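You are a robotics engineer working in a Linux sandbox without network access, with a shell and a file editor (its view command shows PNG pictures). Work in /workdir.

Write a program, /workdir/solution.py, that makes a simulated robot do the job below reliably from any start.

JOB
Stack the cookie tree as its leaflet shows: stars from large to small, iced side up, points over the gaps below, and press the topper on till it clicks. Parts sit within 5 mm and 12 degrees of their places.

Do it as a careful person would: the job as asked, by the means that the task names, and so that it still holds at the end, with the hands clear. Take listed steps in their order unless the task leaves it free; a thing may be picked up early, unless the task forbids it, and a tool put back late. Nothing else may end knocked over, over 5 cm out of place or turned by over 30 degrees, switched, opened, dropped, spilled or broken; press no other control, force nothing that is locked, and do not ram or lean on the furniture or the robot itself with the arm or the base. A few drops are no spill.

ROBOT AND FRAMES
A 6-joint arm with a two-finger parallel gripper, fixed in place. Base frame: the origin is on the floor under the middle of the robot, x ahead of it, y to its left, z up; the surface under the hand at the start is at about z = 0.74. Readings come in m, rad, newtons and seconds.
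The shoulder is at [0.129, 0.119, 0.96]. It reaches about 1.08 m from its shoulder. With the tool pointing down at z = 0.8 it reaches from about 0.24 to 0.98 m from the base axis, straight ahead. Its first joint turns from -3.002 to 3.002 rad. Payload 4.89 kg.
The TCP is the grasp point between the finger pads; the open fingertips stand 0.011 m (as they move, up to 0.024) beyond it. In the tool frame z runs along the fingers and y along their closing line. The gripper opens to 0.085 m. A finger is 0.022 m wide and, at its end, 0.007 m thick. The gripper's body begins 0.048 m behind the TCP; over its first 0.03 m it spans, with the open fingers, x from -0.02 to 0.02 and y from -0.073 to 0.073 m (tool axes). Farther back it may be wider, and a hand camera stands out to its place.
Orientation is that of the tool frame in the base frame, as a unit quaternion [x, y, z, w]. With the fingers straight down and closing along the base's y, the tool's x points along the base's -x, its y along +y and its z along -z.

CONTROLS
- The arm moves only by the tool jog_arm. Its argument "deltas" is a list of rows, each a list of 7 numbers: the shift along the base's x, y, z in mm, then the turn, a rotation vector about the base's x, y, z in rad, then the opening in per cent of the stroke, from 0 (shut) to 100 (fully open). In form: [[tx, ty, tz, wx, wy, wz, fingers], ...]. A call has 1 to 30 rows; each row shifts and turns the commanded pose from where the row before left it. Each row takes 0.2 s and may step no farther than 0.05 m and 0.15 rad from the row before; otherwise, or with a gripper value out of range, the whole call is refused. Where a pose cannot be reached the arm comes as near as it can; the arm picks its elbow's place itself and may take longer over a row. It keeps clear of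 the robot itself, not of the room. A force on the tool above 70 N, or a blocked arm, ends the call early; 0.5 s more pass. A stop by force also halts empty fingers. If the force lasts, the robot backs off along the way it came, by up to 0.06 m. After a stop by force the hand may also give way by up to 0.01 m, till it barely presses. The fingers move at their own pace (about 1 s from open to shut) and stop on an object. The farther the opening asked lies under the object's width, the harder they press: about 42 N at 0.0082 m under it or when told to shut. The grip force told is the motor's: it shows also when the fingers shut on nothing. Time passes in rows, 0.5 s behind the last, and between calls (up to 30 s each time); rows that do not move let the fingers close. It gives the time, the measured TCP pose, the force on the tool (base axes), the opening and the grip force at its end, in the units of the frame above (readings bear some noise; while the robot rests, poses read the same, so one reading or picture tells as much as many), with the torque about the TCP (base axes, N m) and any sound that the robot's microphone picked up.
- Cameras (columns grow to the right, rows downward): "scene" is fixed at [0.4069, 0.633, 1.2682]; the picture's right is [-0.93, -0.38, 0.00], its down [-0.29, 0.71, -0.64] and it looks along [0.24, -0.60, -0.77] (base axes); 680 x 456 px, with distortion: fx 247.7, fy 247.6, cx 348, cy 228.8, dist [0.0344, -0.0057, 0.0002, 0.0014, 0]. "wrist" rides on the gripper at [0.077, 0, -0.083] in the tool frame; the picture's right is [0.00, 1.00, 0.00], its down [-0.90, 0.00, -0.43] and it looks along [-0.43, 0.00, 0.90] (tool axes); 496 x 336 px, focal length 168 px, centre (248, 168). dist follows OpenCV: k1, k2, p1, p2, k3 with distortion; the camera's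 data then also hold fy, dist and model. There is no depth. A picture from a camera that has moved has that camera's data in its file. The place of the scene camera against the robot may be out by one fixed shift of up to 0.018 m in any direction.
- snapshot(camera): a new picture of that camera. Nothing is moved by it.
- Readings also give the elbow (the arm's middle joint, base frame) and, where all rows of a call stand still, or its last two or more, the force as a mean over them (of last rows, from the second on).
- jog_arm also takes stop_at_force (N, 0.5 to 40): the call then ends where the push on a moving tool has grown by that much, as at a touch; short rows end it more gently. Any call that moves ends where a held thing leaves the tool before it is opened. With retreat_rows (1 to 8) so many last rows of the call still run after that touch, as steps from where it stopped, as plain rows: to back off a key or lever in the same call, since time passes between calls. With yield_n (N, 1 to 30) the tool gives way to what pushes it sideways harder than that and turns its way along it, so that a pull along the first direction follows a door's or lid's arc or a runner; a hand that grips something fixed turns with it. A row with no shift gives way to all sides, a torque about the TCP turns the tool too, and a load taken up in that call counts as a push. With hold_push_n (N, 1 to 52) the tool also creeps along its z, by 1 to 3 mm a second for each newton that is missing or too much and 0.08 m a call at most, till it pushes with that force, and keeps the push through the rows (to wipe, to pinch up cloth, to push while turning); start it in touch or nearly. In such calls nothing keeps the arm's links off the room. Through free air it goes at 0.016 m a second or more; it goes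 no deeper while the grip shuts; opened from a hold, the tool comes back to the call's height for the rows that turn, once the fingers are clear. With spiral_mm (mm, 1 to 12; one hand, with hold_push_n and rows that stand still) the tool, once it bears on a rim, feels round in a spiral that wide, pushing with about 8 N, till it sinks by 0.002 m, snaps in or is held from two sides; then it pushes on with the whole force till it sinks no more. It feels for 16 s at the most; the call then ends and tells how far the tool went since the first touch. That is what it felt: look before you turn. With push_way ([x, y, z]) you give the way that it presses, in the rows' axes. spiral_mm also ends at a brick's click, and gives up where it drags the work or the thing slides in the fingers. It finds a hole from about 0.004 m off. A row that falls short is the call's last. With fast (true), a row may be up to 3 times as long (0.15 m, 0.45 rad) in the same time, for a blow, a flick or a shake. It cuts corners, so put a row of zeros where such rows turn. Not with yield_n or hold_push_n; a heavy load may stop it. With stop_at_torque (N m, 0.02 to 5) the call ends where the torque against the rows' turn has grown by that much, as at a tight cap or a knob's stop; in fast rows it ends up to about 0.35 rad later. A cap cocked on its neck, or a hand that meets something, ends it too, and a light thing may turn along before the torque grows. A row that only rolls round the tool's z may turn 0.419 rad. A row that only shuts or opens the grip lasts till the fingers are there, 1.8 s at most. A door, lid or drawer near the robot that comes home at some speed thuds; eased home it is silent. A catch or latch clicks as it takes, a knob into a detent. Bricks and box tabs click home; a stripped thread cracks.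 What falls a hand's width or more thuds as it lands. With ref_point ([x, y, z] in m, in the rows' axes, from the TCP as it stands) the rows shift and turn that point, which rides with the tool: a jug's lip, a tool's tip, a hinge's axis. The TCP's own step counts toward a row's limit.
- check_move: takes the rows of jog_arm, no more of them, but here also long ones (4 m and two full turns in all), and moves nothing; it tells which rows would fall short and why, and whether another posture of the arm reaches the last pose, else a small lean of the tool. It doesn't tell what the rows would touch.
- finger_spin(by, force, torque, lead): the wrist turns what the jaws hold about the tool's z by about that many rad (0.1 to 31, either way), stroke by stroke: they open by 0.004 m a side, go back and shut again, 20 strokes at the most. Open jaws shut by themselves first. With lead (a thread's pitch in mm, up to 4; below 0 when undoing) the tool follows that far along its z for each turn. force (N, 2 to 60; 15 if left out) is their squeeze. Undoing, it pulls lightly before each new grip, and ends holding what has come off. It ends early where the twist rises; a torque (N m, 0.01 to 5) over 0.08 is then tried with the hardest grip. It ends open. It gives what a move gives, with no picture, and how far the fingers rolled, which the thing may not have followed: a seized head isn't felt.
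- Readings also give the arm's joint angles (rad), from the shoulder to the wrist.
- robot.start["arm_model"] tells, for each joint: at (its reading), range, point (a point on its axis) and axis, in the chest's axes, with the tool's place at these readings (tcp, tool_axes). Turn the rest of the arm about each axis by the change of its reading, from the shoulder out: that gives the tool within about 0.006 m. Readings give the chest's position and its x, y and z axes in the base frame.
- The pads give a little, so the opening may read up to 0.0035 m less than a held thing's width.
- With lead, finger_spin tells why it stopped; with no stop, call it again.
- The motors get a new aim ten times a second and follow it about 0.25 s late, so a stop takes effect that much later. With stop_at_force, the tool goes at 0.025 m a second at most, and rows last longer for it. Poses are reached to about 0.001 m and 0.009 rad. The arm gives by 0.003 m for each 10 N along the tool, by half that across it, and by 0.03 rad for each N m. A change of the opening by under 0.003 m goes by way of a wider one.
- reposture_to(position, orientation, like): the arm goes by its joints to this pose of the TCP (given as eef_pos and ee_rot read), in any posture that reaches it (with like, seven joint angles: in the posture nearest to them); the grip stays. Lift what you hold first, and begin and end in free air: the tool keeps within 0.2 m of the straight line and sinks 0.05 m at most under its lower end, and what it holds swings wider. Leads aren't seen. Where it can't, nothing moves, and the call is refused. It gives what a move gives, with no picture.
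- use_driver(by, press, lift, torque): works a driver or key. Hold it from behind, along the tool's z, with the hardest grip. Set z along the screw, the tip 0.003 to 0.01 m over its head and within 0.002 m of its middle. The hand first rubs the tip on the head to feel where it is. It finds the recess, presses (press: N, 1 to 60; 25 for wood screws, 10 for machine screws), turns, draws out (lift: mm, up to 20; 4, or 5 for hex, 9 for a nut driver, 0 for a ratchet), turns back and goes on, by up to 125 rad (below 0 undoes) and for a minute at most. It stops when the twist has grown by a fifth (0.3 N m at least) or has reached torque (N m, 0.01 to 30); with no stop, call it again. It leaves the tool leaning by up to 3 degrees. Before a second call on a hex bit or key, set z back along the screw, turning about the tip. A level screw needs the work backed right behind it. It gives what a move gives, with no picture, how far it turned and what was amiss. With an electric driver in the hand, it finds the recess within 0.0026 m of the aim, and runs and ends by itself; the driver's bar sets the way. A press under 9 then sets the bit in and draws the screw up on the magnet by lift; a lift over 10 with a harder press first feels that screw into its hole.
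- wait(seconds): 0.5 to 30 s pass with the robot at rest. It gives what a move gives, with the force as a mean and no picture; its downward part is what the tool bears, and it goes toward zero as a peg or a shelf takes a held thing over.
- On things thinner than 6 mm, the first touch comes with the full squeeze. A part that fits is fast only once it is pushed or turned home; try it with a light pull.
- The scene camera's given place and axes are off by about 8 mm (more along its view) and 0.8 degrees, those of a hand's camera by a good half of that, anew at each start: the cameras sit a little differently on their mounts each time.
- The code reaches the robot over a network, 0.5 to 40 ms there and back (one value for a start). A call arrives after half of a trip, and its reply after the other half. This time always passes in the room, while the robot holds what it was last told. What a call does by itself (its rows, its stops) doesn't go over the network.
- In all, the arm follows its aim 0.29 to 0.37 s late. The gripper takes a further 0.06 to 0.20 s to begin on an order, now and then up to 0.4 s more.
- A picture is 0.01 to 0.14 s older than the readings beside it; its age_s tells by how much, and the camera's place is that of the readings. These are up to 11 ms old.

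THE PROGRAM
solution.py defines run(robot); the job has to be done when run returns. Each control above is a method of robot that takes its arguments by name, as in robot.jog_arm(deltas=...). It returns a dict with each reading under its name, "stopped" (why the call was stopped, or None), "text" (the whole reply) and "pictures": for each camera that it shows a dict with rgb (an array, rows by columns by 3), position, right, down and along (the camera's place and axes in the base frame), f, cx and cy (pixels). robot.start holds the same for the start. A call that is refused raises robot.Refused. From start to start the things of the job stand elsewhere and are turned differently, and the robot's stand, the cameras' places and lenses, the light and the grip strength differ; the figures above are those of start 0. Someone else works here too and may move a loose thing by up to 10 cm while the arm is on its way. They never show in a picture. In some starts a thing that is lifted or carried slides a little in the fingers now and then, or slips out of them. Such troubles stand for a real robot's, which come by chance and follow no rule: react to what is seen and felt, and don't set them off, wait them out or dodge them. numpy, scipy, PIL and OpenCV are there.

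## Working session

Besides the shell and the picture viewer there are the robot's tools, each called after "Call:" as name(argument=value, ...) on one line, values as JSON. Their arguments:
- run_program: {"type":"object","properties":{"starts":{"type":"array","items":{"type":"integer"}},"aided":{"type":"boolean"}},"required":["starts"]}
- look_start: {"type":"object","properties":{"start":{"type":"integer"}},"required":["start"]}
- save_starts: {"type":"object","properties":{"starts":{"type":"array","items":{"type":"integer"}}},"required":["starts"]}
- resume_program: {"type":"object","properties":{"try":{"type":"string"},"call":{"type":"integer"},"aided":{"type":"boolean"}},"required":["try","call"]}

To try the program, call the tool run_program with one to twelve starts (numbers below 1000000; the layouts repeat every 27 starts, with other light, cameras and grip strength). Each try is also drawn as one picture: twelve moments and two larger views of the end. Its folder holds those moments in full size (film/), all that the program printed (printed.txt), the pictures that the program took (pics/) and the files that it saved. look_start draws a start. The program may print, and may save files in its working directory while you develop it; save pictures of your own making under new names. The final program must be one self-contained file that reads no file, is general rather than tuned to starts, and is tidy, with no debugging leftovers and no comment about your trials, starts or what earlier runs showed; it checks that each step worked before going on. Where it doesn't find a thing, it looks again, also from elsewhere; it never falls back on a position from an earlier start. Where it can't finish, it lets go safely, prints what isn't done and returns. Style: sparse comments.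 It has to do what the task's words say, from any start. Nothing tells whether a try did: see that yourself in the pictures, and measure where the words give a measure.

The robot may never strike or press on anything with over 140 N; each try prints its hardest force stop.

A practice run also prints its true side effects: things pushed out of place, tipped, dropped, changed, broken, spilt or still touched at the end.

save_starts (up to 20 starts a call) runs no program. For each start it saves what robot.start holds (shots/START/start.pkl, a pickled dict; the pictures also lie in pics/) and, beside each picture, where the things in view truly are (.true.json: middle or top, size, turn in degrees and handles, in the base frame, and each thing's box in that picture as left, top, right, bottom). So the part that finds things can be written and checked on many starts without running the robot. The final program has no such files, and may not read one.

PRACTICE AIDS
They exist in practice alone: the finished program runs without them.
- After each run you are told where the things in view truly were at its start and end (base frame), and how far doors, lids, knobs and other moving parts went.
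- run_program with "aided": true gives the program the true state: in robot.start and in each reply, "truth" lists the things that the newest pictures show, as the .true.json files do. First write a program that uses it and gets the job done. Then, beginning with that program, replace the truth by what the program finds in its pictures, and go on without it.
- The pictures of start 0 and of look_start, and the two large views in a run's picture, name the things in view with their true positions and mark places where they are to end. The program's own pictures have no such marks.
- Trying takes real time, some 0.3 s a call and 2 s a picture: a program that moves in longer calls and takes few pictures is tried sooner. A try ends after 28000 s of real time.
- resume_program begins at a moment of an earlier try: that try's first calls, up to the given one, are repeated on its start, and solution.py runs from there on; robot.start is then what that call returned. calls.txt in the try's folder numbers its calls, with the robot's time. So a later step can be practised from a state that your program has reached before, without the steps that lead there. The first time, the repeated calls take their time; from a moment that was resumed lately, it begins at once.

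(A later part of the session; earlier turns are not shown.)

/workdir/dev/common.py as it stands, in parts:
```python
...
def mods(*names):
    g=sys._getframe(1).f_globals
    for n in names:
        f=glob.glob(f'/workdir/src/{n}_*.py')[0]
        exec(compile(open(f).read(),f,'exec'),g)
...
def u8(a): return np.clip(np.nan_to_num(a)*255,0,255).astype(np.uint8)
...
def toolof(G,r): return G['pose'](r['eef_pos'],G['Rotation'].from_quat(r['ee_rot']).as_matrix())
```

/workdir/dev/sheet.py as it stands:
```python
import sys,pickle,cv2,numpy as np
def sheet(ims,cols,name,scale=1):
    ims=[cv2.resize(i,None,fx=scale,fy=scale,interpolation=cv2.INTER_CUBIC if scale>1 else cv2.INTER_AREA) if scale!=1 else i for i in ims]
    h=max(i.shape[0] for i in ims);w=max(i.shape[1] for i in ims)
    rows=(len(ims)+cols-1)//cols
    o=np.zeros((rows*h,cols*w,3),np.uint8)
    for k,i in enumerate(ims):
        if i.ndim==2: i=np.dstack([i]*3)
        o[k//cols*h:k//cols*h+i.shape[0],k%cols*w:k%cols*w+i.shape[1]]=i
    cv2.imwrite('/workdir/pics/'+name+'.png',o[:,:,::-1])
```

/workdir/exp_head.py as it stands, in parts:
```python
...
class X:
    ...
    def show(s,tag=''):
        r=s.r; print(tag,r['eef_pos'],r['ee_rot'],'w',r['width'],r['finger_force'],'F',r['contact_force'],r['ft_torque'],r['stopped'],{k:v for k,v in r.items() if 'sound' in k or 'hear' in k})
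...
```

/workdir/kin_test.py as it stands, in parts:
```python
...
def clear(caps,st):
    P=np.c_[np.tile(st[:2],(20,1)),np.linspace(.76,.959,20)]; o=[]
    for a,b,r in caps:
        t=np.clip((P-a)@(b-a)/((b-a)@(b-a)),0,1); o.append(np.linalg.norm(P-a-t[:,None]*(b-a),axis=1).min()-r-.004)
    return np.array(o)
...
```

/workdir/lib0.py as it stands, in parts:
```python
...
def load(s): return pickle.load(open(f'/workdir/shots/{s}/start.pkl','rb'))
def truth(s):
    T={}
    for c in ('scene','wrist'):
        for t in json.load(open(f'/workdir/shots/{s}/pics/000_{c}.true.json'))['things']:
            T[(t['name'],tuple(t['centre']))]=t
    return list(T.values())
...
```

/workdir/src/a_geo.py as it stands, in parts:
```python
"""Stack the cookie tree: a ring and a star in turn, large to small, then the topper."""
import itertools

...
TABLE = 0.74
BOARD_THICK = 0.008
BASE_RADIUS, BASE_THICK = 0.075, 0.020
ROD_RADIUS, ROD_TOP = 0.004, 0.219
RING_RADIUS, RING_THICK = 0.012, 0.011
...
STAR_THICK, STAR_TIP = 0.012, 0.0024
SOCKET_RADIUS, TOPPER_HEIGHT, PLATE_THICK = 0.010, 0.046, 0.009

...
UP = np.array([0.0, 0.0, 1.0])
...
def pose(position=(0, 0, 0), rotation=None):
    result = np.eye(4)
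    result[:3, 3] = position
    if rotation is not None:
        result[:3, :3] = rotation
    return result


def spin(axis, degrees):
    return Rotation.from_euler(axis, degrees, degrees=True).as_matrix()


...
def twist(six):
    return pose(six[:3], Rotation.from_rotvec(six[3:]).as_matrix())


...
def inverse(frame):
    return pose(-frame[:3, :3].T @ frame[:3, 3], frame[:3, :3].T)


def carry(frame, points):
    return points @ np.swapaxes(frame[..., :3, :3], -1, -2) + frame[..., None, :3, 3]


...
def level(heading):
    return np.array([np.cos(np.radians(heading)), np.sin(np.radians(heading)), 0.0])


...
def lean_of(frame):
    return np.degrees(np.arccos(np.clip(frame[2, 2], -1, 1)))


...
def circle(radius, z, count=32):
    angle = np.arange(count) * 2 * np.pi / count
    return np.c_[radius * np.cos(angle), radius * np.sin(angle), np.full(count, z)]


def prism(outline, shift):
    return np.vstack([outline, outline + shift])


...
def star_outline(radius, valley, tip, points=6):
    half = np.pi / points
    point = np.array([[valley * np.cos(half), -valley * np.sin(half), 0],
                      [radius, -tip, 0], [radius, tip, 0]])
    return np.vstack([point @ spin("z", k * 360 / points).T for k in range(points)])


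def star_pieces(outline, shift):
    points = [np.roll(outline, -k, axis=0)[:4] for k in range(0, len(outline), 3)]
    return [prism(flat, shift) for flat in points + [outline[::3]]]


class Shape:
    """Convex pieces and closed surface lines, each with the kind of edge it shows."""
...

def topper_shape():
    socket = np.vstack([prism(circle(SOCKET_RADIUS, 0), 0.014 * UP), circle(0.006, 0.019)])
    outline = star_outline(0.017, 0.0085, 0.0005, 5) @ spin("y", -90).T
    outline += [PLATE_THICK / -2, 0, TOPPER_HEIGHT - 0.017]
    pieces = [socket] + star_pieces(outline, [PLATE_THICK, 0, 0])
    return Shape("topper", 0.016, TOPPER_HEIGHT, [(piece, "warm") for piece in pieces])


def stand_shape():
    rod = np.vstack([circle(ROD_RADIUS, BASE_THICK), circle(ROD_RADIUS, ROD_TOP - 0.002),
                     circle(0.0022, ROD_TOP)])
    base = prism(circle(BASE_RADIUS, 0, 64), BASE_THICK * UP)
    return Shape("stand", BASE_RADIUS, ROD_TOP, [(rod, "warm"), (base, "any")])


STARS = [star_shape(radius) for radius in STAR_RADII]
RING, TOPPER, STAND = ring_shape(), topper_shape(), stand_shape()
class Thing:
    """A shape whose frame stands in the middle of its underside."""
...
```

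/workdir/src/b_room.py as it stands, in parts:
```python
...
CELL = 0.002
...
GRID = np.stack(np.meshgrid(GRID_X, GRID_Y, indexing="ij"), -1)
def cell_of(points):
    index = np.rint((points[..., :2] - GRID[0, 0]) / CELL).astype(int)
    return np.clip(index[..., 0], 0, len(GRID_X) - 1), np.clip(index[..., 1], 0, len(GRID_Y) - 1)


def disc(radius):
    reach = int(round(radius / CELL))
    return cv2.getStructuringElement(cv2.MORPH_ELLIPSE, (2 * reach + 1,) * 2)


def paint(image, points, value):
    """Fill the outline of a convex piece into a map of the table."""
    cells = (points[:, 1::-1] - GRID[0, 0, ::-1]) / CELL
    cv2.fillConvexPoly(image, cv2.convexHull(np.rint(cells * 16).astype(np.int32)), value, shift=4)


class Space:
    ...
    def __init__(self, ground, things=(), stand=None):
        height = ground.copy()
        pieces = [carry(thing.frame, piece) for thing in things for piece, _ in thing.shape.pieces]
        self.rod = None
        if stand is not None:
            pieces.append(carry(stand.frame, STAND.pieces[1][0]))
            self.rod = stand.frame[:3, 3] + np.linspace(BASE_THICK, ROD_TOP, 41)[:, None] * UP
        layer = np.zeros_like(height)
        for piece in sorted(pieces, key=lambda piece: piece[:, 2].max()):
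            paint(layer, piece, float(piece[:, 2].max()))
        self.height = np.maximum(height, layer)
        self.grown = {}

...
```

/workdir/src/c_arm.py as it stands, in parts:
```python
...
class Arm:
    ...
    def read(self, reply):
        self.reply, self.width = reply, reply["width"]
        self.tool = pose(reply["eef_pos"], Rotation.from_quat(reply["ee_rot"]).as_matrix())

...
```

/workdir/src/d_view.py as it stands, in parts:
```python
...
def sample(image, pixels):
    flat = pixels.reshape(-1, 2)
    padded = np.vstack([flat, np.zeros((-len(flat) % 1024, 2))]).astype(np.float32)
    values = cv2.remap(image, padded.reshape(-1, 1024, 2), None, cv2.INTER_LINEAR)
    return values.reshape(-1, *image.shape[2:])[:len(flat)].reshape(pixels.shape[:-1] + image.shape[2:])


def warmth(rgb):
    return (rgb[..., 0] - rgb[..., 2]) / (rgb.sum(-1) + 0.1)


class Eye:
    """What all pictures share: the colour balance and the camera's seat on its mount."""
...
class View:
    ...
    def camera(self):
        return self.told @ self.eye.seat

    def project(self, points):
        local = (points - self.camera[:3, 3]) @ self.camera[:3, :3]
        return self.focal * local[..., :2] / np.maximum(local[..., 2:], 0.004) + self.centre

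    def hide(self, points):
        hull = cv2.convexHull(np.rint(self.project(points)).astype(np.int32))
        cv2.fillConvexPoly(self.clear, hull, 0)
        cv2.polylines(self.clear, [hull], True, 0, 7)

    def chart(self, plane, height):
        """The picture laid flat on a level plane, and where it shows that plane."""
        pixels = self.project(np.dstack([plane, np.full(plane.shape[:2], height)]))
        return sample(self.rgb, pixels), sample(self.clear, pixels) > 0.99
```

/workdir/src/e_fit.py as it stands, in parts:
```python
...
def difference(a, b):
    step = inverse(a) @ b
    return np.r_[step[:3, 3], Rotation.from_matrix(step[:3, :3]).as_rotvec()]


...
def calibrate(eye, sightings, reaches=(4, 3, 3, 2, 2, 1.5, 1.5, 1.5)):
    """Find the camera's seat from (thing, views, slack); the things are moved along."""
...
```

View /workdir/pics/s6.png

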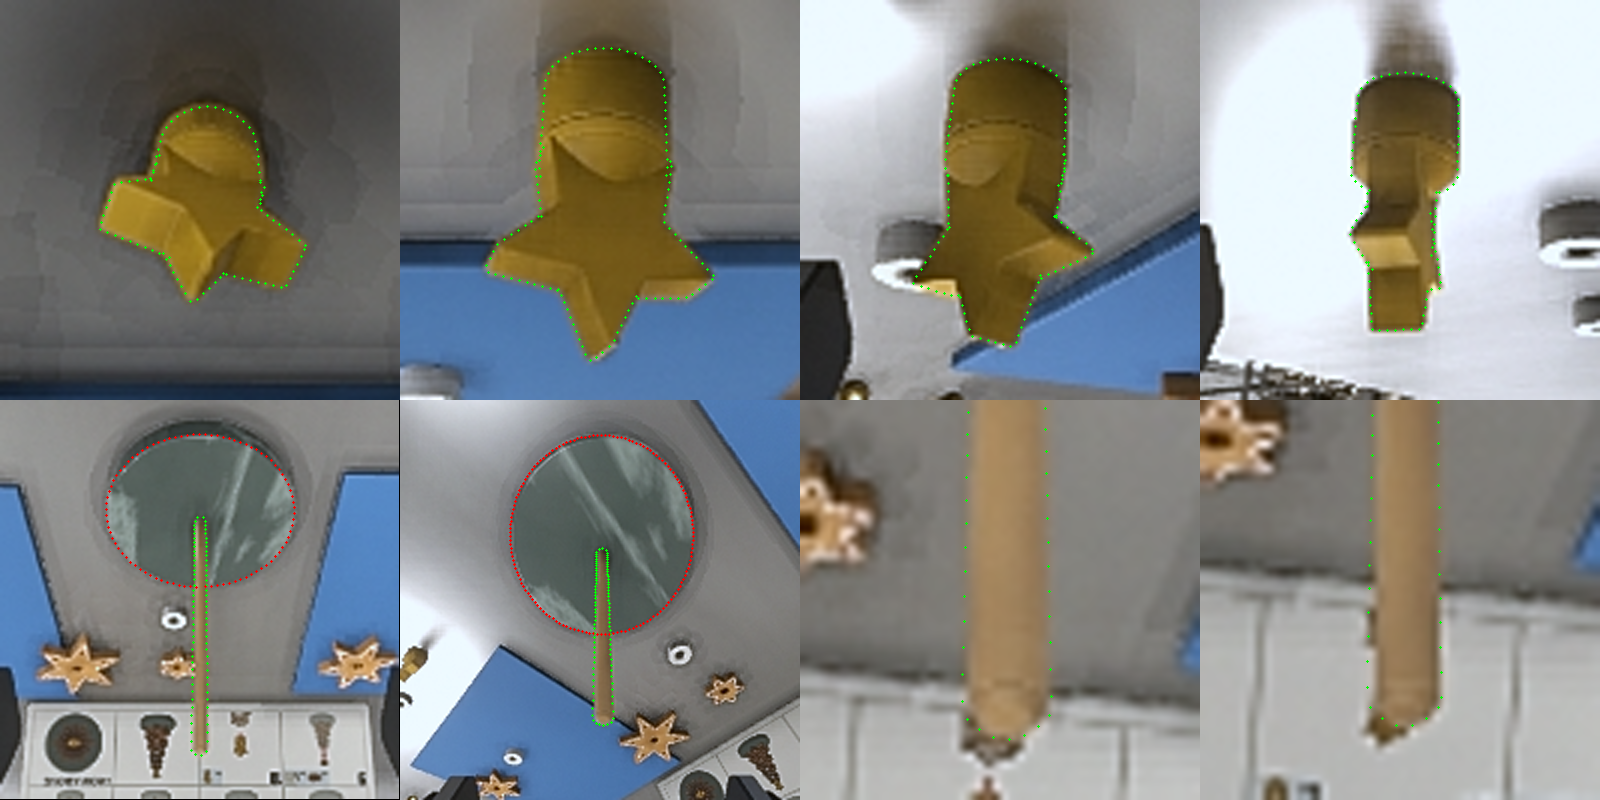

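```bash
cd /workdir && python3 - <<'E'
s=open('src/a_geo.py').read()
s=s.replace("BASE_RADIUS, BASE_THICK = 0.075, 0.020","BASE_RADIUS, BASE_THICK = 0.075, 0.021")
s=s.replace("SOCKET_RADIUS, TOPPER_HEIGHT, PLATE_THICK = 0.010, 0.046, 0.009","SOCKET_RADIUS, SOCKET_HEIGHT = 0.0102, 0.017\nPLATE_RADIUS, PLATE_THICK, TOPPER_HEIGHT = 0.017, 0.0086, 0.0463")
a=s.index("def topper_shape"); b=s.index("STARS = [")
s=s[:a]+'''def topper_shape():
    socket = prism(circle(SOCKET_RADIUS, 0), SOCKET_HEIGHT * UP)
    outline = star_outline(PLATE_RADIUS, 0.0088, 0.0003, 5) @ spin("y", -90).T
    outline += [PLATE_THICK / -2, 0, TOPPER_HEIGHT - PLATE_RADIUS]
    pieces = [socket] + star_pieces(outline, [PLATE_THICK, 0, 0])
    return Shape("topper", PLATE_RADIUS, TOPPER_HEIGHT, [(piece, "warm") for piece in pieces])


def stand_shape(covered=0.0):
    """The stand, with its rod hidden up to the given height over the base."""
    rod = np.vstack([circle(ROD_RADIUS, BASE_THICK + covered), circle(ROD_RADIUS, ROD_TOP - 0.0015),
                     circle(0.0025, ROD_TOP)])
    return Shape("stand", BASE_RADIUS, ROD_TOP, [(rod, "warm")], [(circle(BASE_RADIUS, BASE_THICK, 64), "any")])


'''+s[b:]
s=s.replace("ROD_RADIUS, ROD_TOP = 0.004, 0.219","ROD_RADIUS, ROD_TOP = 0.0042, 0.2193")
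open('src/a_geo.py','w').write(s)
s=open('src/b_room.py').read()
s=s.replace("STAND.pieces[1][0]","STAND.lines[0][0]")
open('src/b_room.py','w').write(s)
E
python3 - <<'E'
import sys; sys.path.insert(0,'/workdir/dev')
from common import *
from lib0 import *
for s in range(27):
    T=truth(s); st=load(s)
    print(s,[ (t['centre'][:2],t['yaw']) for t in T if t['name']=='tree stand'],[(t['centre'],t['size'],t['yaw']) for t in T if 'board' in t['name'] or 'leaf' in t['name']],st['eef_pos'],st['ee_rot'])
mods('a','b','d','e'); G=globals()
for s in (0,4,15,22):
    L=pickle.load(open(f'/workdir/runs/008_start{s}/L.pkl','rb'))
    eye=Eye(L[0][2],toolof(G,L[0][1])); V=[View(eye,l[2],.085) for l in L[:9]]
    st=np.array(L[0][3][0]['centre']); st[2]=.761
    def col(P): 
        o=[sample(v.rgb,v.project(P)).mean(0) for v in V if sample(v.clear,v.project(P)).min()>.9]
        return np.median(o,0).round(2)
    t=[t for t in L[0][3] if t['size'][0]==.104][0]
    r=[t for t in L[0][3] if t['size'][0]==.024][0]
    print(s,'base',col(st+circle(.05,0)),'star',col(t['centre']+circle(.012,.006)),'ring',col(r['centre']+circle(.0085,.0055)),'board',col(st+[0,.25,0]+circle(.02,0)),'leaflet',col(st+[.32,0,0]+circle(.02,0)),'table',col(st+[.32,.35,0]+circle(.02,0)))
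    if s==4: print('topper',col(np.array([.56,-.03,.755])+circle(.003,0)))
E
```

```text
0 [([0.688, 0.242], 73.0)] [] [0.4479, -0.0695, 1.0244] [0.0, 1.0, 0.0, 0.0]
1 [([0.784, 0.033], -87.0)] [] [0.4441, -0.0787, 1.0272] [0.0, 1.0, 0.0, 0.0]
2 [([0.65, 0.19], -90.0)] [] [0.4297, 0.2147, 1.0819] [0.0, 1.0, 0.0, 0.001]
3 [([0.668, 0.244], -82.0)] [] [0.4447, 0.2629, 1.0472] [0.0, 1.0, 0.0, 0.0]
4 [([0.7, 0.19], -90.0)] [] [0.5403, 0.3204, 1.0207] [-0.001, 1.0, 0.0, 0.001]
5 [([0.641, 0.181], -94.0)] [] [0.5439, -0.0212, 1.0124] [0.0, 1.0, 0.0, 0.0]
6 [([0.622, 0.184], 88.0)] [] [0.4787, -0.236, 1.0579] [0.0, 1.0, -0.001, -0.001]
7 [([0.525, 0.245], 174.0)] [] [0.5594, -0.0359, 1.046] [0.0, 1.0, 0.0, 0.0]
8 [([0.633, 0.045], -92.0)] [] [0.6165, 0.1376, 0.9849] [0.0, 1.0, 0.0, 0.0]
9 [([0.65, 0.09], -90.0)] [] [0.5606, 0.0109, 1.018] [0.0, 1.0, 0.0, 0.0]
10 [([0.591, 0.176], -90.0)] [] [0.5258, 0.1937, 0.9975] [0.001, 1.0, 0.0, 0.0]
11 [([0.65, 0.09], -90.0)] [] [0.3988, 0.439, 1.0315] [0.0, 1.0, 0.0, 0.0]
12 [([0.743, 0.151], -93.0)] [] [0.5423, 0.1402, 1.0087] [0.0, 1.0, 0.001, 0.0]
13 [([0.635, 0.044], -95.0)] [] [0.583, 0.1897, 0.9926] [0.0, 1.0, 0.0, 0.0]
14 [([0.682, 0.143], -176.0)] [] [0.5395, 0.152, 1.028] [0.0, 1.0, 0.002, 0.0]
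15 [([0.584, 0.134], 0.0)] [] [0.2141, 0.3838, 1.0069] [0.0, 1.0, 0.0, 0.0]
16 [([0.557, 0.082], -88.0)] [] [0.3959, 0.2074, 1.0496] [0.0, 1.0, 0.0, 0.0]
17 [([0.7, 0.24], -90.0)] [] [0.5617, 0.2631, 1.0206] [0.001, 1.0, 0.0, 0.0]
18 [([0.6, 0.04], -90.0)] [] [0.4593, 0.2609, 1.0702] [0.0, 1.0, 0.0, 0.0]
19 [([0.731, 0.203], -87.0)] [] [0.2918, 0.4876, 1.0083] [0.0, 1.0, 0.0, 0.0]
20 [([0.569, 0.181], -93.0)] [] [0.5974, 0.153, 1.0147] [0.001, 1.0, -0.001, -0.001]
21 [([0.68, 0.1], -86.0)] [] [0.4964, -0.1947, 1.0555] [0.0, 1.0, 0.0, 0.0]
22 [([0.681, 0.047], -84.0)] [] [0.4357, -0.1377, 1.0211] [0.0, 1.0, 0.0, 0.0]
23 [([0.7, 0.24], -90.0)] [] [0.5401, 0.1497, 1.0029] [0.0, 1.0, 0.001, 0.0]
24 [([0.713, 0.183], -90.0)] [] [0.4654, 0.2136, 1.0641] [0.0, 1.0, 0.0, 0.0]
25 [([0.796, 0.099], -87.0)] [] [0.389, 0.2773, 0.9995] [0.0, 1.0, 0.0, -0.001]
26 [([0.752, 0.171], -90.0)] [] [0.303, 0.3715, 1.0905] [0.0, 1.0, 0.0, 0.0]
0 base [0.34 0.38 0.36] star [0.66 0.51 0.32] ring [0.59 0.59 0.59] board [0.32 0.5  0.73] leaflet [0.68 0.68 0.65] table [0.44 0.44 0.43]
4 base [0.28 0.31 0.29] star [0.57 0.43 0.27] ring [0.76 0.77 0.79] board [0.27 0.39 0.54] leaflet [0.53 0.52 0.49] table [0.39 0.39 0.38]
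topper [0.52 0.41 0.12]
15 base [0.31 0.34 0.32] star [0.66 0.5  0.3 ] ring [0.46 0.5  0.56] board [0.25 0.4  0.59] leaflet [0.57 0.57 0.54] table [0.4  0.39 0.39]
22 base [0.33 0.37 0.35] star [0.67 0.5  0.31] ring [0.78 0.78 0.78] board [0.28 0.42 0.62] leaflet [0.68 0.64 0.59] table [0.45 0.44 0.43]
```

```bash
cd /workdir && python3 - <<'E'
s=open('src/d_view.py').read()
a=s.index("    def chart(")
s=s[:a]+'''    def without(self, things):
        """This view with what these things cover left out."""
        view = copy.copy(self)
        view.clear = self.clear.copy()
        for thing in things:
            view.hide(carry(thing.frame, thing.shape.points))
        return view

    def sharpness(self, points):
        """Pixels per millimetre on a level surface at these points; 0 where they don't show."""
        sight = self.camera[:3, 3] - points
        distance = np.linalg.norm(sight, axis=-1)
        shown = (sample(self.clear, self.project(points)) > 0.99) & (sight @ self.camera[:3, 2] < 0)
        return shown * np.sqrt(np.maximum(sight[..., 2], 0) / distance) * self.focal / distance / 1000


def chart(views, height):
    """A map of the table at this height, from the sharpest views with the least glare."""
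    points = np.dstack([GRID, np.broadcast_to(height, GRID.shape[:2])])
    total, weights, sharpest = np.zeros(points.shape), np.zeros(GRID.shape[:2]), 0
    for view in views:
        rgb, sharpness = sample(view.rgb, view.project(points)), view.sharpness(points)
        glare = cv2.blur(rgb.min(2), (25, 25))
        weight = (sharpness / np.maximum(glare, 0.45)) ** 6
        weight *= cv2.erode(cv2.blur((sharpness > 0).astype(np.float32), (9, 9)), disc(0.006))
        total += weight[..., None] * rgb
        weights += weight
        sharpest = np.maximum(sharpest, sharpness * (weight > 0))
    return (total / (weights[..., None] + 1e-20)).astype(np.float32), sharpest


def best_views(views, point, count):
    rated = sorted(((view.sharpness(point[None])[0], k) for k, view in enumerate(views)), reverse=True)
    return [views[k] for sharpness, k in rated[:count] if sharpness > 0.4 * rated[0][0]]
'''
open('src/d_view.py','w').write(s)
s=open('src/a_geo.py').read()
s=s.replace("import itertools","import copy\nimport itertools")
open('src/a_geo.py','w').write(s)
E
cat > src/f_find.py <<'E'


# ---------------------------------------------------------------- finding things

def peaks(score, least, spacing, most):
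    score = score.copy()
    for _ in range(most):
        cell = np.unravel_index(score.argmax(), score.shape)
        if score[cell] < least:
            break
        yield cell
        cv2.circle(score, (int(cell[1]), int(cell[0])), int(spacing / CELL), float("-inf"), -1)


def band_mean(image, inner, outer):
    reach = int(outer / CELL) + 1
    radius = np.hypot(*np.ogrid[-reach:reach + 1, -reach:reach + 1]) * CELL
    kernel = np.clip(np.minimum(radius - inner, outer - radius) / CELL + 0.5, 0, 1)
    return cv2.filter2D(image.astype(np.float32), -1, kernel / kernel.sum())


def yellowness(rgb):
    return (rgb[..., 1] - rgb[..., 2]) / (rgb.sum(-1) + 0.1)


def opened(mask, kernel):
    return cv2.morphologyEx(mask.astype(np.uint8), cv2.MORPH_OPEN, kernel)


def find_stand(views):
    """The stand is a green disc with a rod."""
    rgb, sharpest = chart(views, TABLE + BASE_THICK)
    green = (rgb[..., 1] - np.maximum(rgb[..., 0], rgb[..., 2] - 0.01)) / (rgb.sum(2) + 0.1)
    green = np.clip(green / 0.012, 0, 1) * (sharpest > 0.15)
    score = band_mean(green, 0, BASE_RADIUS) - 0.5 * band_mean(green, BASE_RADIUS + 0.01, BASE_RADIUS + 0.03)
    fits = [fit(Thing(STAND, pose((*GRID[cell], TABLE))), views, FLAT, (6, 4, 4, 3, 2, 2))
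            for cell in peaks(score, 0.3, 0.1, 3)]
    stand, match = max(fits, key=lambda pair: pair[1], default=(None, 0))
    return stand if match > 0.2 else None


def find_surface(views):
    """Height map of the table with its blue boards."""
    rgb, sharpest = chart(views, TABLE + BOARD_THICK)
    blue = (warmth(rgb) < -0.1) & (sharpest > 0.15)
    if blue.any():
        blue &= rgb[..., 2] - rgb[..., 0] > 0.5 * np.median((rgb[..., 2] - rgb[..., 0])[blue])
    surface = np.full(blue.shape, TABLE, np.float32)
    for contour in cv2.findContours(opened(blue, disc(0.012)), cv2.RETR_EXTERNAL, cv2.CHAIN_APPROX_NONE)[0]:
        if cv2.contourArea(contour) * CELL ** 2 > 0.02:
            box = cv2.boxPoints(cv2.minAreaRect(contour))
            paint(surface, GRID[0, 0] + CELL * box[:, ::-1], TABLE + BOARD_THICK)
    return surface


def find_leaflet(views, surface, stand):
    """Height map of what leans back from a long, bright edge behind the stand."""
    rgb, _ = chart(views, TABLE)
    light = np.log(rgb.min(2) + 0.02)
    rise = np.roll(light, -3, axis=0) - np.roll(light, 3, axis=0)
    bare = cv2.dilate(surface, disc(0.008)) < TABLE + 0.001
    foot = opened((rise > 0.15) & bare & (GRID[..., 0] > stand.frame[0, 3]), np.ones((1, 25), np.uint8))
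    _, labels, sizes, _ = cv2.connectedComponentsWithStats(foot)
    foot &= sizes[labels, cv2.CC_STAT_WIDTH] * CELL > 0.12
    behind = np.maximum.accumulate(cv2.dilate(foot, np.ones((1, 41), np.uint8)), axis=0)
    return (TABLE + np.minimum(1.5 * CELL * np.cumsum(behind, axis=0), 0.28)).astype(np.float32)


def leanings(frame, height, angles, count=8):
    """The frame tipped about its middle in several ways."""
    middle = pose(height / 2 * UP)
    return [frame @ middle @ twist(np.r_[0, 0, 0, np.radians(angle) * level(360 * k / count)]) @ inverse(middle)
            for angle in angles for k in range(count)]


def best_fit(guesses, views, keep=3):
    """Try all guesses briefly, and the best of them in full."""
    slack = np.array([0.01, 0.01, 0.004, 0.2, 0.2, 0.3])
    rough = sorted((fit(guess, views, slack, (3, 2, 2)) for guess in guesses), key=lambda pair: -pair[1])
    return max((fit(thing, views, slack, (2, 2, 1.5, 1.5)) for thing, _ in rough[:keep]),
               key=lambda pair: pair[1])


def colour_of(thing, views, radius):
    points = carry(thing.frame, circle(radius, thing.shape.height, 12))
    return np.median([sample(view.rgb, view.project(points)) for view in views], axis=(0, 1))


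def star_guesses(rgb, free, surface):
    brown = np.clip(warmth(rgb) / 0.06 - 1.5, 0, 1) * (yellowness(rgb) < 0.21)
    turns = np.linspace(0, 2 * np.pi, 72, endpoint=False)
    radii = np.arange(0.002, 0.062, 0.002)
    for cell in peaks(band_mean(brown, 0.006, 0.017) * free, 0.55, 0.025, 24):
        spokes = radii[:, None, None] * np.c_[np.sin(turns), np.cos(turns)] / CELL
        centres = np.array(list(itertools.product(range(-6, 7), repeat=2))) + cell[::-1]
        polar = sample(brown, centres[:, None, None] + spokes)
        waves = polar @ np.exp(6j * turns)
        best = np.abs(waves.sum(1)).argmax()
        radius = np.sqrt((polar[best].mean(1) * radii).sum() * 0.004 / 0.55)
        spot = GRID[0, 0] + CELL * centres[best, ::-1]
        frame = pose((*spot, surface[cell]), spin("z", np.degrees(np.angle(waves[best].sum())) / 6))
        sizes = sorted(STARS, key=lambda shape: abs(shape.radius - radius))[:3]
        yield [Thing(shape, frame) for shape in sizes]


def ring_guesses(rgb, free, surface):
    pale = rgb.min(2)
    rim = band_mean(pale, 0.006, 0.011)
    score = (2 * rim - band_mean(pale, -1, 0.004) - band_mean(pale, 0.014, 0.019)) / (rim + 0.1)
    neutral = np.abs(band_mean(warmth(rgb), 0.006, 0.011)) < 0.08
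    for cell in peaks(score * free * neutral, 0.15, 0.018, 20):
        yield [Thing(RING, pose((*GRID[cell], surface[cell])))]
E
cat > dev/t4.py <<'E'
from common import *
mods('a','b','d','e','f'); G=globals()
ims=[]
for s in (0,4,15,22):
    L=pickle.load(open(f'/workdir/runs/008_start{s}/L.pkl','rb'))
    eye=Eye(L[0][2],toolof(G,L[0][1])); V=[View(eye,l[2],.085) for l in L[:14]]
    t0=time.time()
    stand=find_stand(V[:1]); print(s,stand.frame[:3,3],L[0][3][0]['centre'],time.time()-t0)
    calibrate(eye,[(stand,V,FLAT)],(6,4,4,3,3,2,2,1.5)); print(difference(np.eye(4),eye.seat)*1000,difference(np.eye(4),pickle.load(open('dev/cal.pkl','rb'))[s][0])*1000,stand.frame[:3,3])
    W=[v.without([stand]) for v in V]
    surf=find_surface(W); leaf=find_leaflet(W,surf,stand)
    sm=cv2.GaussianBlur(surf,(0,0),4)
    rgb,sh=chart(W,sm+.0115); print(time.time()-t0)
    im=u8(rgb).copy()
    for m,c in ((surf>.741,(255,0,0)),(leaf>.741,(255,0,255))): cv2.drawContours(im,cv2.findContours(m.astype(np.uint8),cv2.RETR_LIST,cv2.CHAIN_APPROX_NONE)[0],-1,c,1)
    free=(sh>.25)&(leaf<.741)&(np.linalg.norm(GRID-stand.frame[:2,3],axis=2)>.08)
    for gs in list(star_guesses(rgb,free,sm))+list(ring_guesses(rgb,free,sm)):
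        vs=best_views(W,gs[0].middle,4)
        th,q=best_fit(gs,vs)
        if q<.6: th,q=max((th,q),best_fit([Thing(th.shape,f) for f in leanings(gs[0].frame,.011,[28 if th.shape is RING else 8])],vs),key=lambda p:p[1])
        tr=min(L[0][3],key=lambda t:np.linalg.norm(t['centre']-th.middle)); e=(th.middle-tr['centre'])*1000
        print(th.shape.kind,'%.3f'%(2*th.shape.radius),'q %.2f lean %.0f n%d'%(q,lean_of(th.frame),len(vs)),colour_of(th,vs,.0085).round(2),(tr['size'][0],tr['tilt'],e.round(1)) if np.linalg.norm(e)<15 else th.middle.round(3))
        i,j=cell_of(th.middle); cv2.circle(im,(int(j),int(i)),int(th.shape.radius/CELL)+3,(0,255,0) if q>.4 else (255,0,0),1)
    print(time.time()-t0)
    ims.append(im[100:520,150:800][::-1,::-1])
sheet(ims,2,'s3',1.2)
E
python3 dev/t4.py
```

```text
0 [0.6833 0.2394 0.74  ] [0.688, 0.242, 0.849] 0.19243860244750977
[0.1195 4.8224 0.3919 0.7219 4.5233 0.5927] [0.0306 4.6857 0.4811 1.0195 5.1032 0.538 ] [0.6875 0.2417 0.74  ]
3.4401283264160156
star 0.104 q 0.57 lean 5 n4 [0.71 0.54 0.34] (0.114, 0, array([-0.1, -2. ,  2.3]))
star 0.094 q 0.49 lean 10 n4 [0.71 0.54 0.32] (0.094, 8, array([-1.2,  0.1, -1.6]))
star 0.104 q 0.63 lean 2 n4 [0.68 0.52 0.33] (0.104, 0, array([-0.2, -0.8,  0.8]))
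star 0.084 q 0.82 lean 1 n4 [0.77 0.59 0.37] (0.084, 0, array([-0.3, -0. ,  1.1]))
star 0.074 q 0.76 lean 0 n4 [0.75 0.57 0.36] (0.074, 0, array([-0.5, -0.2,  1.2]))
star 0.104 q 0.61 lean 3 n4 [0.69 0.53 0.33] (0.104, 0, array([-0.2, -0.7,  0.2]))
star 0.094 q 0.24 lean 9 n4 [0.7  0.55 0.35] [ 0.91  -0.181  0.75 ]
star 0.104 q 0.58 lean 3 n4 [0.69 0.53 0.33] (0.104, 0, array([ 1.1, -0.8, -0.2]))
star 0.064 q 0.61 lean 2 n4 [0.79 0.61 0.39] (0.064, 0, array([-0.8,  0.5,  0.4]))
star 0.084 q 0.19 lean 10 n4 [0.72 0.54 0.32] (0.094, 8, array([-9.9,  0.1, -5.1]))
star 0.104 q 0.21 lean 7 n4 [0.66 0.52 0.36] [ 0.906 -0.183  0.751]
star 0.094 q 0.22 lean 10 n4 [0.7  0.54 0.32] [0.909 0.52  0.753]
star 0.054 q 0.47 lean 9 n4 [0.72 0.55 0.37] (0.054, 0, array([-1.2, -1.6, -0.3]))
star 0.094 q 0.23 lean 8 n4 [0.65 0.5  0.36] [ 0.933 -0.16   0.753]
star 0.104 q 0.55 lean 5 n4 [0.71 0.55 0.34] (0.114, 0, array([-2.8,  1. ,  2. ]))
star 0.104 q 0.44 lean 7 n4 [0.58 0.43 0.26] (0.114, 0, array([-0.8, -4.3, -0.5]))
star 0.054 q 0.19 lean 6 n4 [0.49 0.41 0.31] [0.891 0.205 0.746]
star 0.084 q 0.24 lean 14 n4 [0.76 0.58 0.36] [0.907 0.524 0.756]
star 0.084 q 0.18 lean 9 n4 [0.75 0.58 0.34] [0.897 0.128 0.746]
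star 0.084 q 0.20 lean 5 n4 [0.72 0.55 0.37] [0.88  0.09  0.754]
star 0.084 q 0.26 lean 4 n4 [0.75 0.58 0.36] [0.888 0.551 0.755]
star 0.084 q 0.21 lean 6 n4 [0.75 0.58 0.36] [0.909 0.11  0.749]
star 0.044 q 0.10 lean 17 n4 [0.56 0.52 0.33] [0.617 0.036 0.745]
star 0.084 q 0.20 lean 13 n4 [0.73 0.56 0.35] [0.903 0.096 0.753]
ring 0.024 q 0.86 lean 2 n4 [0.93 0.96 1.  ] (0.024, 0, array([-0.5, -0.2,  0.9]))
ring 0.024 q 0.71 lean 4 n4 [0.9  0.91 0.92] (0.024, 0, array([-0.3,  0.3,  1.5]))
ring 0.024 q 0.69 lean 4 n4 [0.91 0.92 0.94] (0.024, 0, array([ 0.1, -0.3,  1.7]))
ring 0.024 q 0.69 lean 3 n4 [0.93 0.98 1.04] (0.024, 0, array([ 0.2, -0.2,  1.4]))
ring 0.024 q 0.82 lean 3 n4 [0.93 0.98 1.06] (0.024, 0, array([-0.2, -0.1,  1.5]))
ring 0.024 q 0.84 lean 3 n4 [0.93 0.97 1.  ] (0.024, 0, array([0. , 0.1, 1. ]))
ring 0.024 q 0.86 lean 3 n4 [0.93 0.98 1.02] (0.024, 0, array([0.4, 0. , 1.1]))
ring 0.024 q 0.85 lean 2 n4 [0.92 0.96 1.  ] (0.024, 0, array([0.2, 0.8, 0.8]))
ring 0.024 q 0.19 lean 22 n1 [0.17 0.17 0.17] [0.228 0.133 0.746]
ring 0.024 q 0.27 lean 36 n1 [0.15 0.15 0.15] [0.174 0.129 0.745]
ring 0.024 q 0.16 lean 27 n4 [0.58 0.59 0.6 ] [ 0.369 -0.023  0.744]
ring 0.024 q 0.21 lean 26 n1 [0.18 0.18 0.17] [0.208 0.129 0.746]
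ring 0.024 q 0.47 lean 37 n4 [0.44 0.41 0.39] [0.751 0.685 0.744]
ring 0.024 q 0.12 lean 36 n4 [0.76 0.76 0.78] [0.372 0.635 0.746]
ring 0.024 q 0.49 lean 27 n4 [0.36 0.26 0.23] [ 0.925 -0.132  0.753]
ring 0.024 q 0.46 lean 37 n4 [0.33 0.33 0.4 ] [0.887 0.562 0.752]
ring 0.024 q 0.27 lean 34 n1 [0.16 0.16 0.16] [0.192 0.128 0.746]
ring 0.024 q 0.37 lean 28 n4 [0.32 0.38 0.44] [0.919 0.551 0.75 ]
ring 0.024 q 0.16 lean 33 n1 [0.16 0.16 0.16] [0.248 0.136 0.746]
ring 0.024 q 0.47 lean 39 n4 [0.38 0.35 0.4 ] [0.917 0.516 0.753]
9.889572143554688
4 [0.6983 0.1876 0.74  ] [0.7, 0.19, 0.849] 0.16309881210327148
[ 0.1466  2.0677  1.5947 -0.4125  3.6283 -5.2513] [ 0.3794  1.0435  2.3231 -1.5111  3.1146 -5.76  ] [0.6995 0.1893 0.74  ]
3.411172389984131
star 0.114 q 0.61 lean 3 n4 [0.6  0.44 0.28] (0.114, 0, array([-0.5, -0.3, -0.7]))
star 0.104 q 0.68 lean 1 n4 [0.58 0.44 0.27] (0.104, 0, array([-0.3, -1.3,  0.6]))
star 0.094 q 0.75 lean 0 n4 [0.57 0.42 0.26] (0.094, 0, array([-0.5, -0.8,  1.2]))
star 0.114 q 0.64 lean 1 n4 [0.6  0.45 0.28] (0.114, 0, array([-0.3, -0.4,  0.4]))
star 0.074 q 0.51 lean 6 n4 [0.64 0.48 0.29] (0.084, 0, array([-1.9, -2. ,  3. ]))
star 0.114 q 0.64 lean 1 n4 [0.6  0.45 0.28] (0.114, 0, array([-0.5, -0.7,  0.4]))
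star 0.074 q 0.78 lean 1 n4 [0.57 0.43 0.28] (0.074, 0, array([-0.5, -1. ,  0.9]))
star 0.114 q 0.65 lean 1 n4 [0.6  0.45 0.28] (0.114, 0, array([-0.3, -0.2,  0.3]))
star 0.094 q 0.23 lean 8 n4 [0.58 0.46 0.29] [ 0.902 -0.174  0.75 ]
star 0.094 q 0.25 lean 7 n4 [0.59 0.44 0.26] [0.866 0.584 0.75 ]
star 0.094 q 0.45 lean 5 n4 [0.57 0.42 0.26] (0.104, 0, array([ 2.7,  1.1, -1.2]))
star 0.064 q 0.62 lean 2 n4 [0.58 0.43 0.25] (0.064, 0, array([-0.1, -0.9,  1.2]))
star 0.114 q 0.25 lean 8 n4 [0.61 0.46 0.28] [0.888 0.588 0.747]
star 0.054 q 0.81 lean 1 n4 [0.62 0.47 0.3 ] (0.054, 0, array([-0.1, -0.5,  0.8]))
star 0.074 q 0.26 lean 15 n4 [0.58 0.44 0.27] (0.094, 0, array([-1.2,  7. , -5.8]))
star 0.074 q 0.27 lean 14 n4 [0.56 0.41 0.24] (0.094, 0, array([-1.3,  4.9, -6.2]))
star 0.094 q 0.22 lean 13 n4 [0.56 0.42 0.26] [ 0.885 -0.179  0.753]
star 0.044 q 0.32 lean 15 n4 [0.56 0.43 0.28] [ 0.693 -0.278  0.748]
star 0.084 q 0.22 lean 6 n4 [0.56 0.42 0.26] [ 0.888 -0.136  0.753]
star 0.094 q 0.43 lean 2 n4 [0.54 0.41 0.26] (0.104, 0, array([-4.3, -1.3,  0.6]))
star 0.094 q 0.25 lean 8 n4 [0.6  0.45 0.27] [0.897 0.546 0.753]
star 0.084 q 0.21 lean 13 n4 [0.56 0.43 0.29] [ 0.869 -0.14   0.754]
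star 0.084 q 0.40 lean 9 n4 [0.54 0.4  0.23] (0.094, 0, array([-3.5, -4. ,  0.5]))
star 0.094 q 0.23 lean 11 n4 [0.6  0.46 0.28] [0.861 0.557 0.755]
ring 0.024 q 0.86 lean 1 n4 [0.77 0.78 0.8 ] (0.024, 0, array([ 0.1, -0.8,  1.1]))
ring 0.024 q 0.88 lean 1 n4 [0.83 0.84 0.84] (0.024, 0, array([-0.5, -0.7,  1.4]))
ring 0.024 q 0.84 lean 7 n4 [0.81 0.82 0.83] (0.024, 0, array([-0.5, -0.4,  0.5]))
ring 0.024 q 0.87 lean 1 n4 [0.81 0.83 0.84] (0.024, 0, array([-0.3, -0.5,  1.4]))
ring 0.024 q 0.84 lean 1 n4 [0.77 0.78 0.79] (0.024, 0, array([-0.9, -0.9,  1. ]))
ring 0.024 q 0.88 lean 6 n4 [0.79 0.79 0.8 ] (0.024, 0, array([-0.4, -0.2,  0.8]))
ring 0.024 q 0.88 lean 2 n4 [0.72 0.73 0.74] (0.024, 0, array([ 0. , -0.6,  0.8]))
ring 0.024 q 0.65 lean 35 n4 [0.71 0.72 0.73] (0.024, 29, array([-0.5, -1.2, -0.5]))
ring 0.024 q 0.46 lean 42 n4 [0.31 0.26 0.22] [ 0.713 -0.265  0.742]
ring 0.024 q 0.29 lean 28 n2 [0.09 0.09 0.09] [0.174 0.127 0.744]
ring 0.024 q 0.19 lean 29 n2 [0.55 0.56 0.57] [0.321 0.42  0.742]
ring 0.024 q 0.40 lean 26 n4 [0.19 0.26 0.36] [0.889 0.054 0.749]
ring 0.024 q 0.50 lean 39 n4 [0.46 0.39 0.31] [ 0.679 -0.279  0.741]
ring 0.024 q 0.23 lean 2 n2 [0.71 0.73 0.77] [0.19  0.123 0.745]
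ring 0.024 q 0.43 lean 34 n4 [0.2  0.29 0.38] [0.756 0.417 0.749]
ring 0.024 q 0.23 lean 24 n2 [0.11 0.11 0.11] [0.189 0.109 0.747]
ring 0.024 q 0.55 lean 40 n4 [0.26 0.27 0.3 ] [0.891 0.363 0.753]
ring 0.024 q 0.42 lean 44 n4 [0.37 0.35 0.45] [0.871 0.385 0.752]
ring 0.024 q 0.50 lean 42 n4 [0.48 0.37 0.25] [ 0.856 -0.169  0.756]
ring 0.024 q 0.53 lean 31 n4 [0.3  0.21 0.17] [ 0.891 -0.126  0.755]
8.969772577285767
15 [0.588  0.1306 0.74  ] [0.584, 0.134, 0.849] 0.12799668312072754
[ 3.8098 -2.2681 -8.3555 -4.3692 -0.0207 -1.0819] [ 3.5922 -3.0816 -7.5276 -4.6618  0.7295 -0.0496] [0.5835 0.1338 0.74  ]
3.208287477493286
star 0.104 q 0.63 lean 1 n4 [0.64 0.48 0.29] (0.104, 0, array([-0.6, -0.9,  1.6]))
star 0.104 q 0.44 lean 5 n4 [0.58 0.43 0.26] (0.114, 6, array([-2.2, -2.3, -0.1]))
star 0.084 q 0.51 lean 4 n4 [0.67 0.51 0.31] (0.094, 0, array([-2.8, -0.7,  3.9]))
star 0.114 q 0.58 lean 6 n4 [0.6  0.45 0.27] (0.114, 6, array([-0.1, -0.5, -0.1]))
star 0.084 q 0.82 lean 0 n4 [0.64 0.49 0.29] (0.084, 0, array([-0.2, -0.2,  0.6]))
star 0.064 q 0.26 lean 11 n4 [0.67 0.53 0.34] (0.074, 10, array([-1.1, -1.8, -7.1]))
star 0.104 q 0.19 lean 11 n4 [0.63 0.48 0.3 ] [0.747 0.563 0.746]
star 0.064 q 0.56 lean 1 n4 [0.67 0.52 0.32] (0.064, 0, array([-0.7, -0.1,  0.3]))
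star 0.094 q 0.36 lean 7 n4 [0.63 0.48 0.29] (0.104, 0, array([ 3.3, -0.8, -1.3]))
star 0.104 q 0.16 lean 12 n4 [0.58 0.44 0.27] [0.705 0.555 0.748]
star 0.094 q 0.16 lean 11 n4 [0.57 0.44 0.3 ] [0.731 0.524 0.747]
star 0.104 q 0.17 lean 10 n4 [0.58 0.45 0.28] [0.705 0.553 0.749]
star 0.094 q 0.24 lean 13 n4 [0.66 0.49 0.29] (0.104, 0, array([ 0.2,  6.3, -3.7]))
star 0.064 q 0.12 lean 9 n4 [0.49 0.4  0.31] [0.737 0.183 0.747]
star 0.094 q 0.34 lean 8 n4 [0.64 0.48 0.29] (0.104, 0, array([ 4. , -0.4, -1.2]))
star 0.054 q 0.77 lean 1 n4 [0.67 0.52 0.33] (0.054, 0, array([-0.3, -0.1,  0.7]))
star 0.084 q 0.13 lean 13 n4 [0.64 0.5  0.31] [ 0.399 -0.049  0.744]
star 0.064 q 0.21 lean 14 n4 [0.63 0.48 0.3 ] [ 0.718 -0.069  0.754]
star 0.084 q 0.14 lean 8 n4 [0.66 0.5  0.33] [ 0.406 -0.072  0.745]
star 0.084 q 0.52 lean 4 n4 [0.65 0.5  0.31] (0.094, 0, array([-2.6, -2.6,  2.1]))
star 0.104 q 0.16 lean 5 n4 [0.61 0.48 0.36] [0.749 0.53  0.751]
star 0.094 q 0.15 lean 7 n4 [0.58 0.44 0.3 ] [0.716 0.53  0.748]
star 0.084 q 0.22 lean 8 n4 [0.67 0.53 0.35] [ 0.736 -0.079  0.756]
star 0.074 q 0.20 lean 11 n4 [0.65 0.52 0.35] [ 0.742 -0.096  0.755]
ring 0.024 q 0.80 lean 3 n4 [0.83 0.83 0.83] (0.024, 0, array([-0.3, -0.8,  1.9]))
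ring 0.024 q 0.85 lean 3 n4 [0.85 0.85 0.85] (0.024, 0, array([-0.5, -1.4,  1.5]))
ring 0.024 q 0.79 lean 3 n4 [0.85 0.86 0.86] (0.024, 0, array([ 0.3, -1. ,  1.9]))
ring 0.024 q 0.86 lean 5 n4 [0.79 0.79 0.8 ] (0.024, 0, array([0.2, 0.2, 0.9]))
ring 0.024 q 0.84 lean 2 n4 [0.8 0.8 0.8] (0.024, 0, array([-0.2,  0. ,  0.8]))
ring 0.024 q 0.84 lean 5 n4 [0.82 0.82 0.82] (0.024, 0, array([ 0. , -0.5,  0.3]))
ring 0.024 q 0.79 lean 4 n4 [0.77 0.77 0.77] (0.024, 0, array([-0.2,  0.1,  0.5]))
ring 0.024 q 0.79 lean 30 n4 [0.7 0.7 0.7] (0.024, 32, array([-0.2,  0.3,  0.2]))
ring 0.024 q 0.29 lean 35 n2 [0.13 0.13 0.14] [0.172 0.124 0.746]
ring 0.024 q 0.04 lean 27 n2 [0.71 0.73 0.76] [ 0.26  -0.204  0.747]
ring 0.024 q 0.33 lean 41 n1 [0.11 0.11 0.11] [ 0.172 -0.025  0.745]
ring 0.024 q 0.49 lean 38 n4 [0.46 0.44 0.49] [0.638 0.346 0.754]
ring 0.024 q 0.22 lean 31 n1 [0.1  0.11 0.11] [ 0.182 -0.008  0.746]
ring 0.024 q 0.46 lean 39 n4 [0.37 0.37 0.45] [0.646 0.33  0.755]
ring 0.024 q 0.40 lean 35 n1 [0.12 0.12 0.13] [0.22  0.012 0.744]
ring 0.024 q 0.24 lean 22 n2 [0.75 0.77 0.8 ] [0.185 0.108 0.746]
ring 0.024 q 0.41 lean 23 n4 [0.31 0.29 0.38] [ 0.746 -0.072  0.752]
ring 0.024 q 0.42 lean 37 n4 [0.44 0.34 0.28] [ 0.695 -0.08   0.757]
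ring 0.024 q 0.04 lean 2 n2 [0.76 0.78 0.81] [ 0.262 -0.19   0.745]
ring 0.024 q 0.04 lean 29 n2 [0.66 0.67 0.7 ] [ 0.26  -0.227  0.745]
8.988675832748413
22 [0.6814 0.0448 0.74  ] [0.681, 0.047, 0.849] 0.1347038745880127
[ 3.0997 -2.2353  2.6671 -4.9349 -2.9848  4.1108] [ 2.9981 -3.29    3.0835 -6.4634 -3.2106  4.0745] [0.6805 0.0468 0.74  ]
3.290916919708252
star 0.114 q 0.72 lean 0 n4 [0.66 0.5  0.31] (0.114, 0, array([-0.5,  0.2,  1.8]))
star 0.094 q 0.48 lean 10 n4 [0.63 0.47 0.28] (0.094, 5, array([-1.2,  0.2, -0.9]))
star 0.104 q 0.61 lean 1 n4 [0.69 0.52 0.32] (0.104, 0, array([0.1, 0.4, 0.4]))
star 0.084 q 0.82 lean 1 n4 [0.66 0.5  0.31] (0.084, 0, array([-0.5,  0.1,  2. ]))
star 0.064 q 0.49 lean 5 n4 [0.75 0.57 0.35] (0.074, 0, array([-1.6,  1.8,  3.2]))
star 0.084 q 0.18 lean 9 n4 [0.69 0.57 0.35] [ 0.935 -0.268  0.749]
star 0.104 q 0.18 lean 8 n4 [0.7  0.53 0.33] [0.883 0.359 0.755]
star 0.104 q 0.17 lean 11 n4 [0.69 0.54 0.34] [ 0.897 -0.249  0.753]
star 0.064 q 0.61 lean 2 n4 [0.69 0.52 0.32] (0.064, 0, array([ 0.3, -0.1,  0.5]))
star 0.104 q 0.15 lean 5 n4 [0.63 0.48 0.29] (0.094, 5, array([-11.3,   0.9,   1.1]))
star 0.094 q 0.13 lean 7 n4 [0.58 0.43 0.28] [ 0.85  -0.051  0.744]
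star 0.084 q 0.20 lean 10 n4 [0.69 0.54 0.34] [ 0.924 -0.281  0.75 ]
star 0.114 q 0.53 lean 3 n4 [0.66 0.49 0.31] (0.114, 0, array([ 0.7, -0.4, -0.6]))
star 0.054 q 0.14 lean 6 n4 [0.44 0.33 0.24] [0.867 0.1   0.746]
star 0.084 q 0.19 lean 12 n4 [0.69 0.53 0.35] [0.887 0.363 0.753]
star 0.084 q 0.14 lean 14 n4 [0.64 0.49 0.3 ] [ 0.852 -0.02   0.748]
star 0.054 q 0.74 lean 1 n4 [0.69 0.52 0.33] (0.054, 0, array([-0.5,  0.5,  1.3]))
star 0.114 q 0.58 lean 4 n4 [0.66 0.51 0.31] (0.114, 0, array([-1.1,  1.2,  0.2]))
star 0.084 q 0.17 lean 9 n4 [0.69 0.55 0.37] [0.848 0.331 0.755]
star 0.084 q 0.14 lean 6 n4 [0.61 0.45 0.27] [ 0.874 -0.057  0.745]
star 0.084 q 0.19 lean 10 n4 [0.69 0.53 0.35] [ 0.9   -0.283  0.753]
star 0.084 q 0.18 lean 12 n4 [0.67 0.51 0.32] [ 0.887 -0.261  0.757]
star 0.084 q 0.17 lean 10 n4 [0.66 0.5  0.32] [ 0.877 -0.023  0.746]
star 0.084 q 0.76 lean 1 n4 [0.66 0.5  0.31] (0.084, 0, array([-0.4,  0.4,  1.6]))
ring 0.024 q 0.80 lean 3 n4 [0.84 0.84 0.85] (0.024, 0, array([0. , 0.4, 1.4]))
ring 0.024 q 0.79 lean 3 n4 [0.87 0.86 0.86] (0.024, 0, array([ 0.4, -0. ,  1.3]))
ring 0.024 q 0.70 lean 22 n4 [0.9  0.9  0.91] (0.024, 28, array([0.2, 0.5, 1.1]))
ring 0.024 q 0.80 lean 4 n4 [0.87 0.87 0.87] (0.024, 0, array([-0.5,  0.3,  1.4]))
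ring 0.024 q 0.83 lean 4 n4 [0.86 0.85 0.85] (0.024, 0, array([0.5, 0.6, 1.2]))
ring 0.024 q 0.81 lean 27 n4 [0.8 0.8 0.8] (0.024, 31, array([-0.2,  0.3,  1.8]))
ring 0.024 q 0.85 lean 4 n4 [0.82 0.82 0.82] (0.024, 0, array([-0.1,  0.7,  1.6]))
ring 0.024 q 0.82 lean 3 n4 [0.93 0.93 0.94] (0.024, 0, array([-0.1,  0.7,  1.2]))
ring 0.024 q 0.30 lean 32 n2 [0.13 0.13 0.13] [0.175 0.121 0.745]
ring 0.024 q 0.43 lean 36 n4 [0.29 0.38 0.51] [0.728 0.272 0.751]
ring 0.024 q 0.54 lean 42 n1 [0.31 0.32 0.33] [ 0.177 -0.062  0.743]
ring 0.024 q 0.46 lean 41 n4 [0.41 0.33 0.33] [ 0.896 -0.236  0.755]
ring 0.024 q 0.26 lean 28 n2 [0.77 0.79 0.82] [0.187 0.076 0.746]
ring 0.024 q 0.26 lean 2 n2 [0.76 0.78 0.81] [ 0.19  -0.045  0.746]
ring 0.024 q 0.05 lean 1 n1 [0.62 0.63 0.64] [ 0.361 -0.227  0.746]
ring 0.024 q 0.31 lean 31 n2 [0.1  0.1  0.11] [0.174 0.09  0.744]
ring 0.024 q 0.37 lean 35 n4 [0.28 0.4  0.46] [0.71  0.273 0.755]
ring 0.024 q 0.04 lean 28 n2 [0.65 0.66 0.68] [ 0.364 -0.346  0.744]
ring 0.024 q 0.37 lean 32 n4 [0.25 0.36 0.48] [0.736 0.25  0.75 ]
ring 0.024 q 0.04 lean 28 n2 [0.68 0.69 0.71] [ 0.367 -0.326  0.746]
8.881443500518799
```

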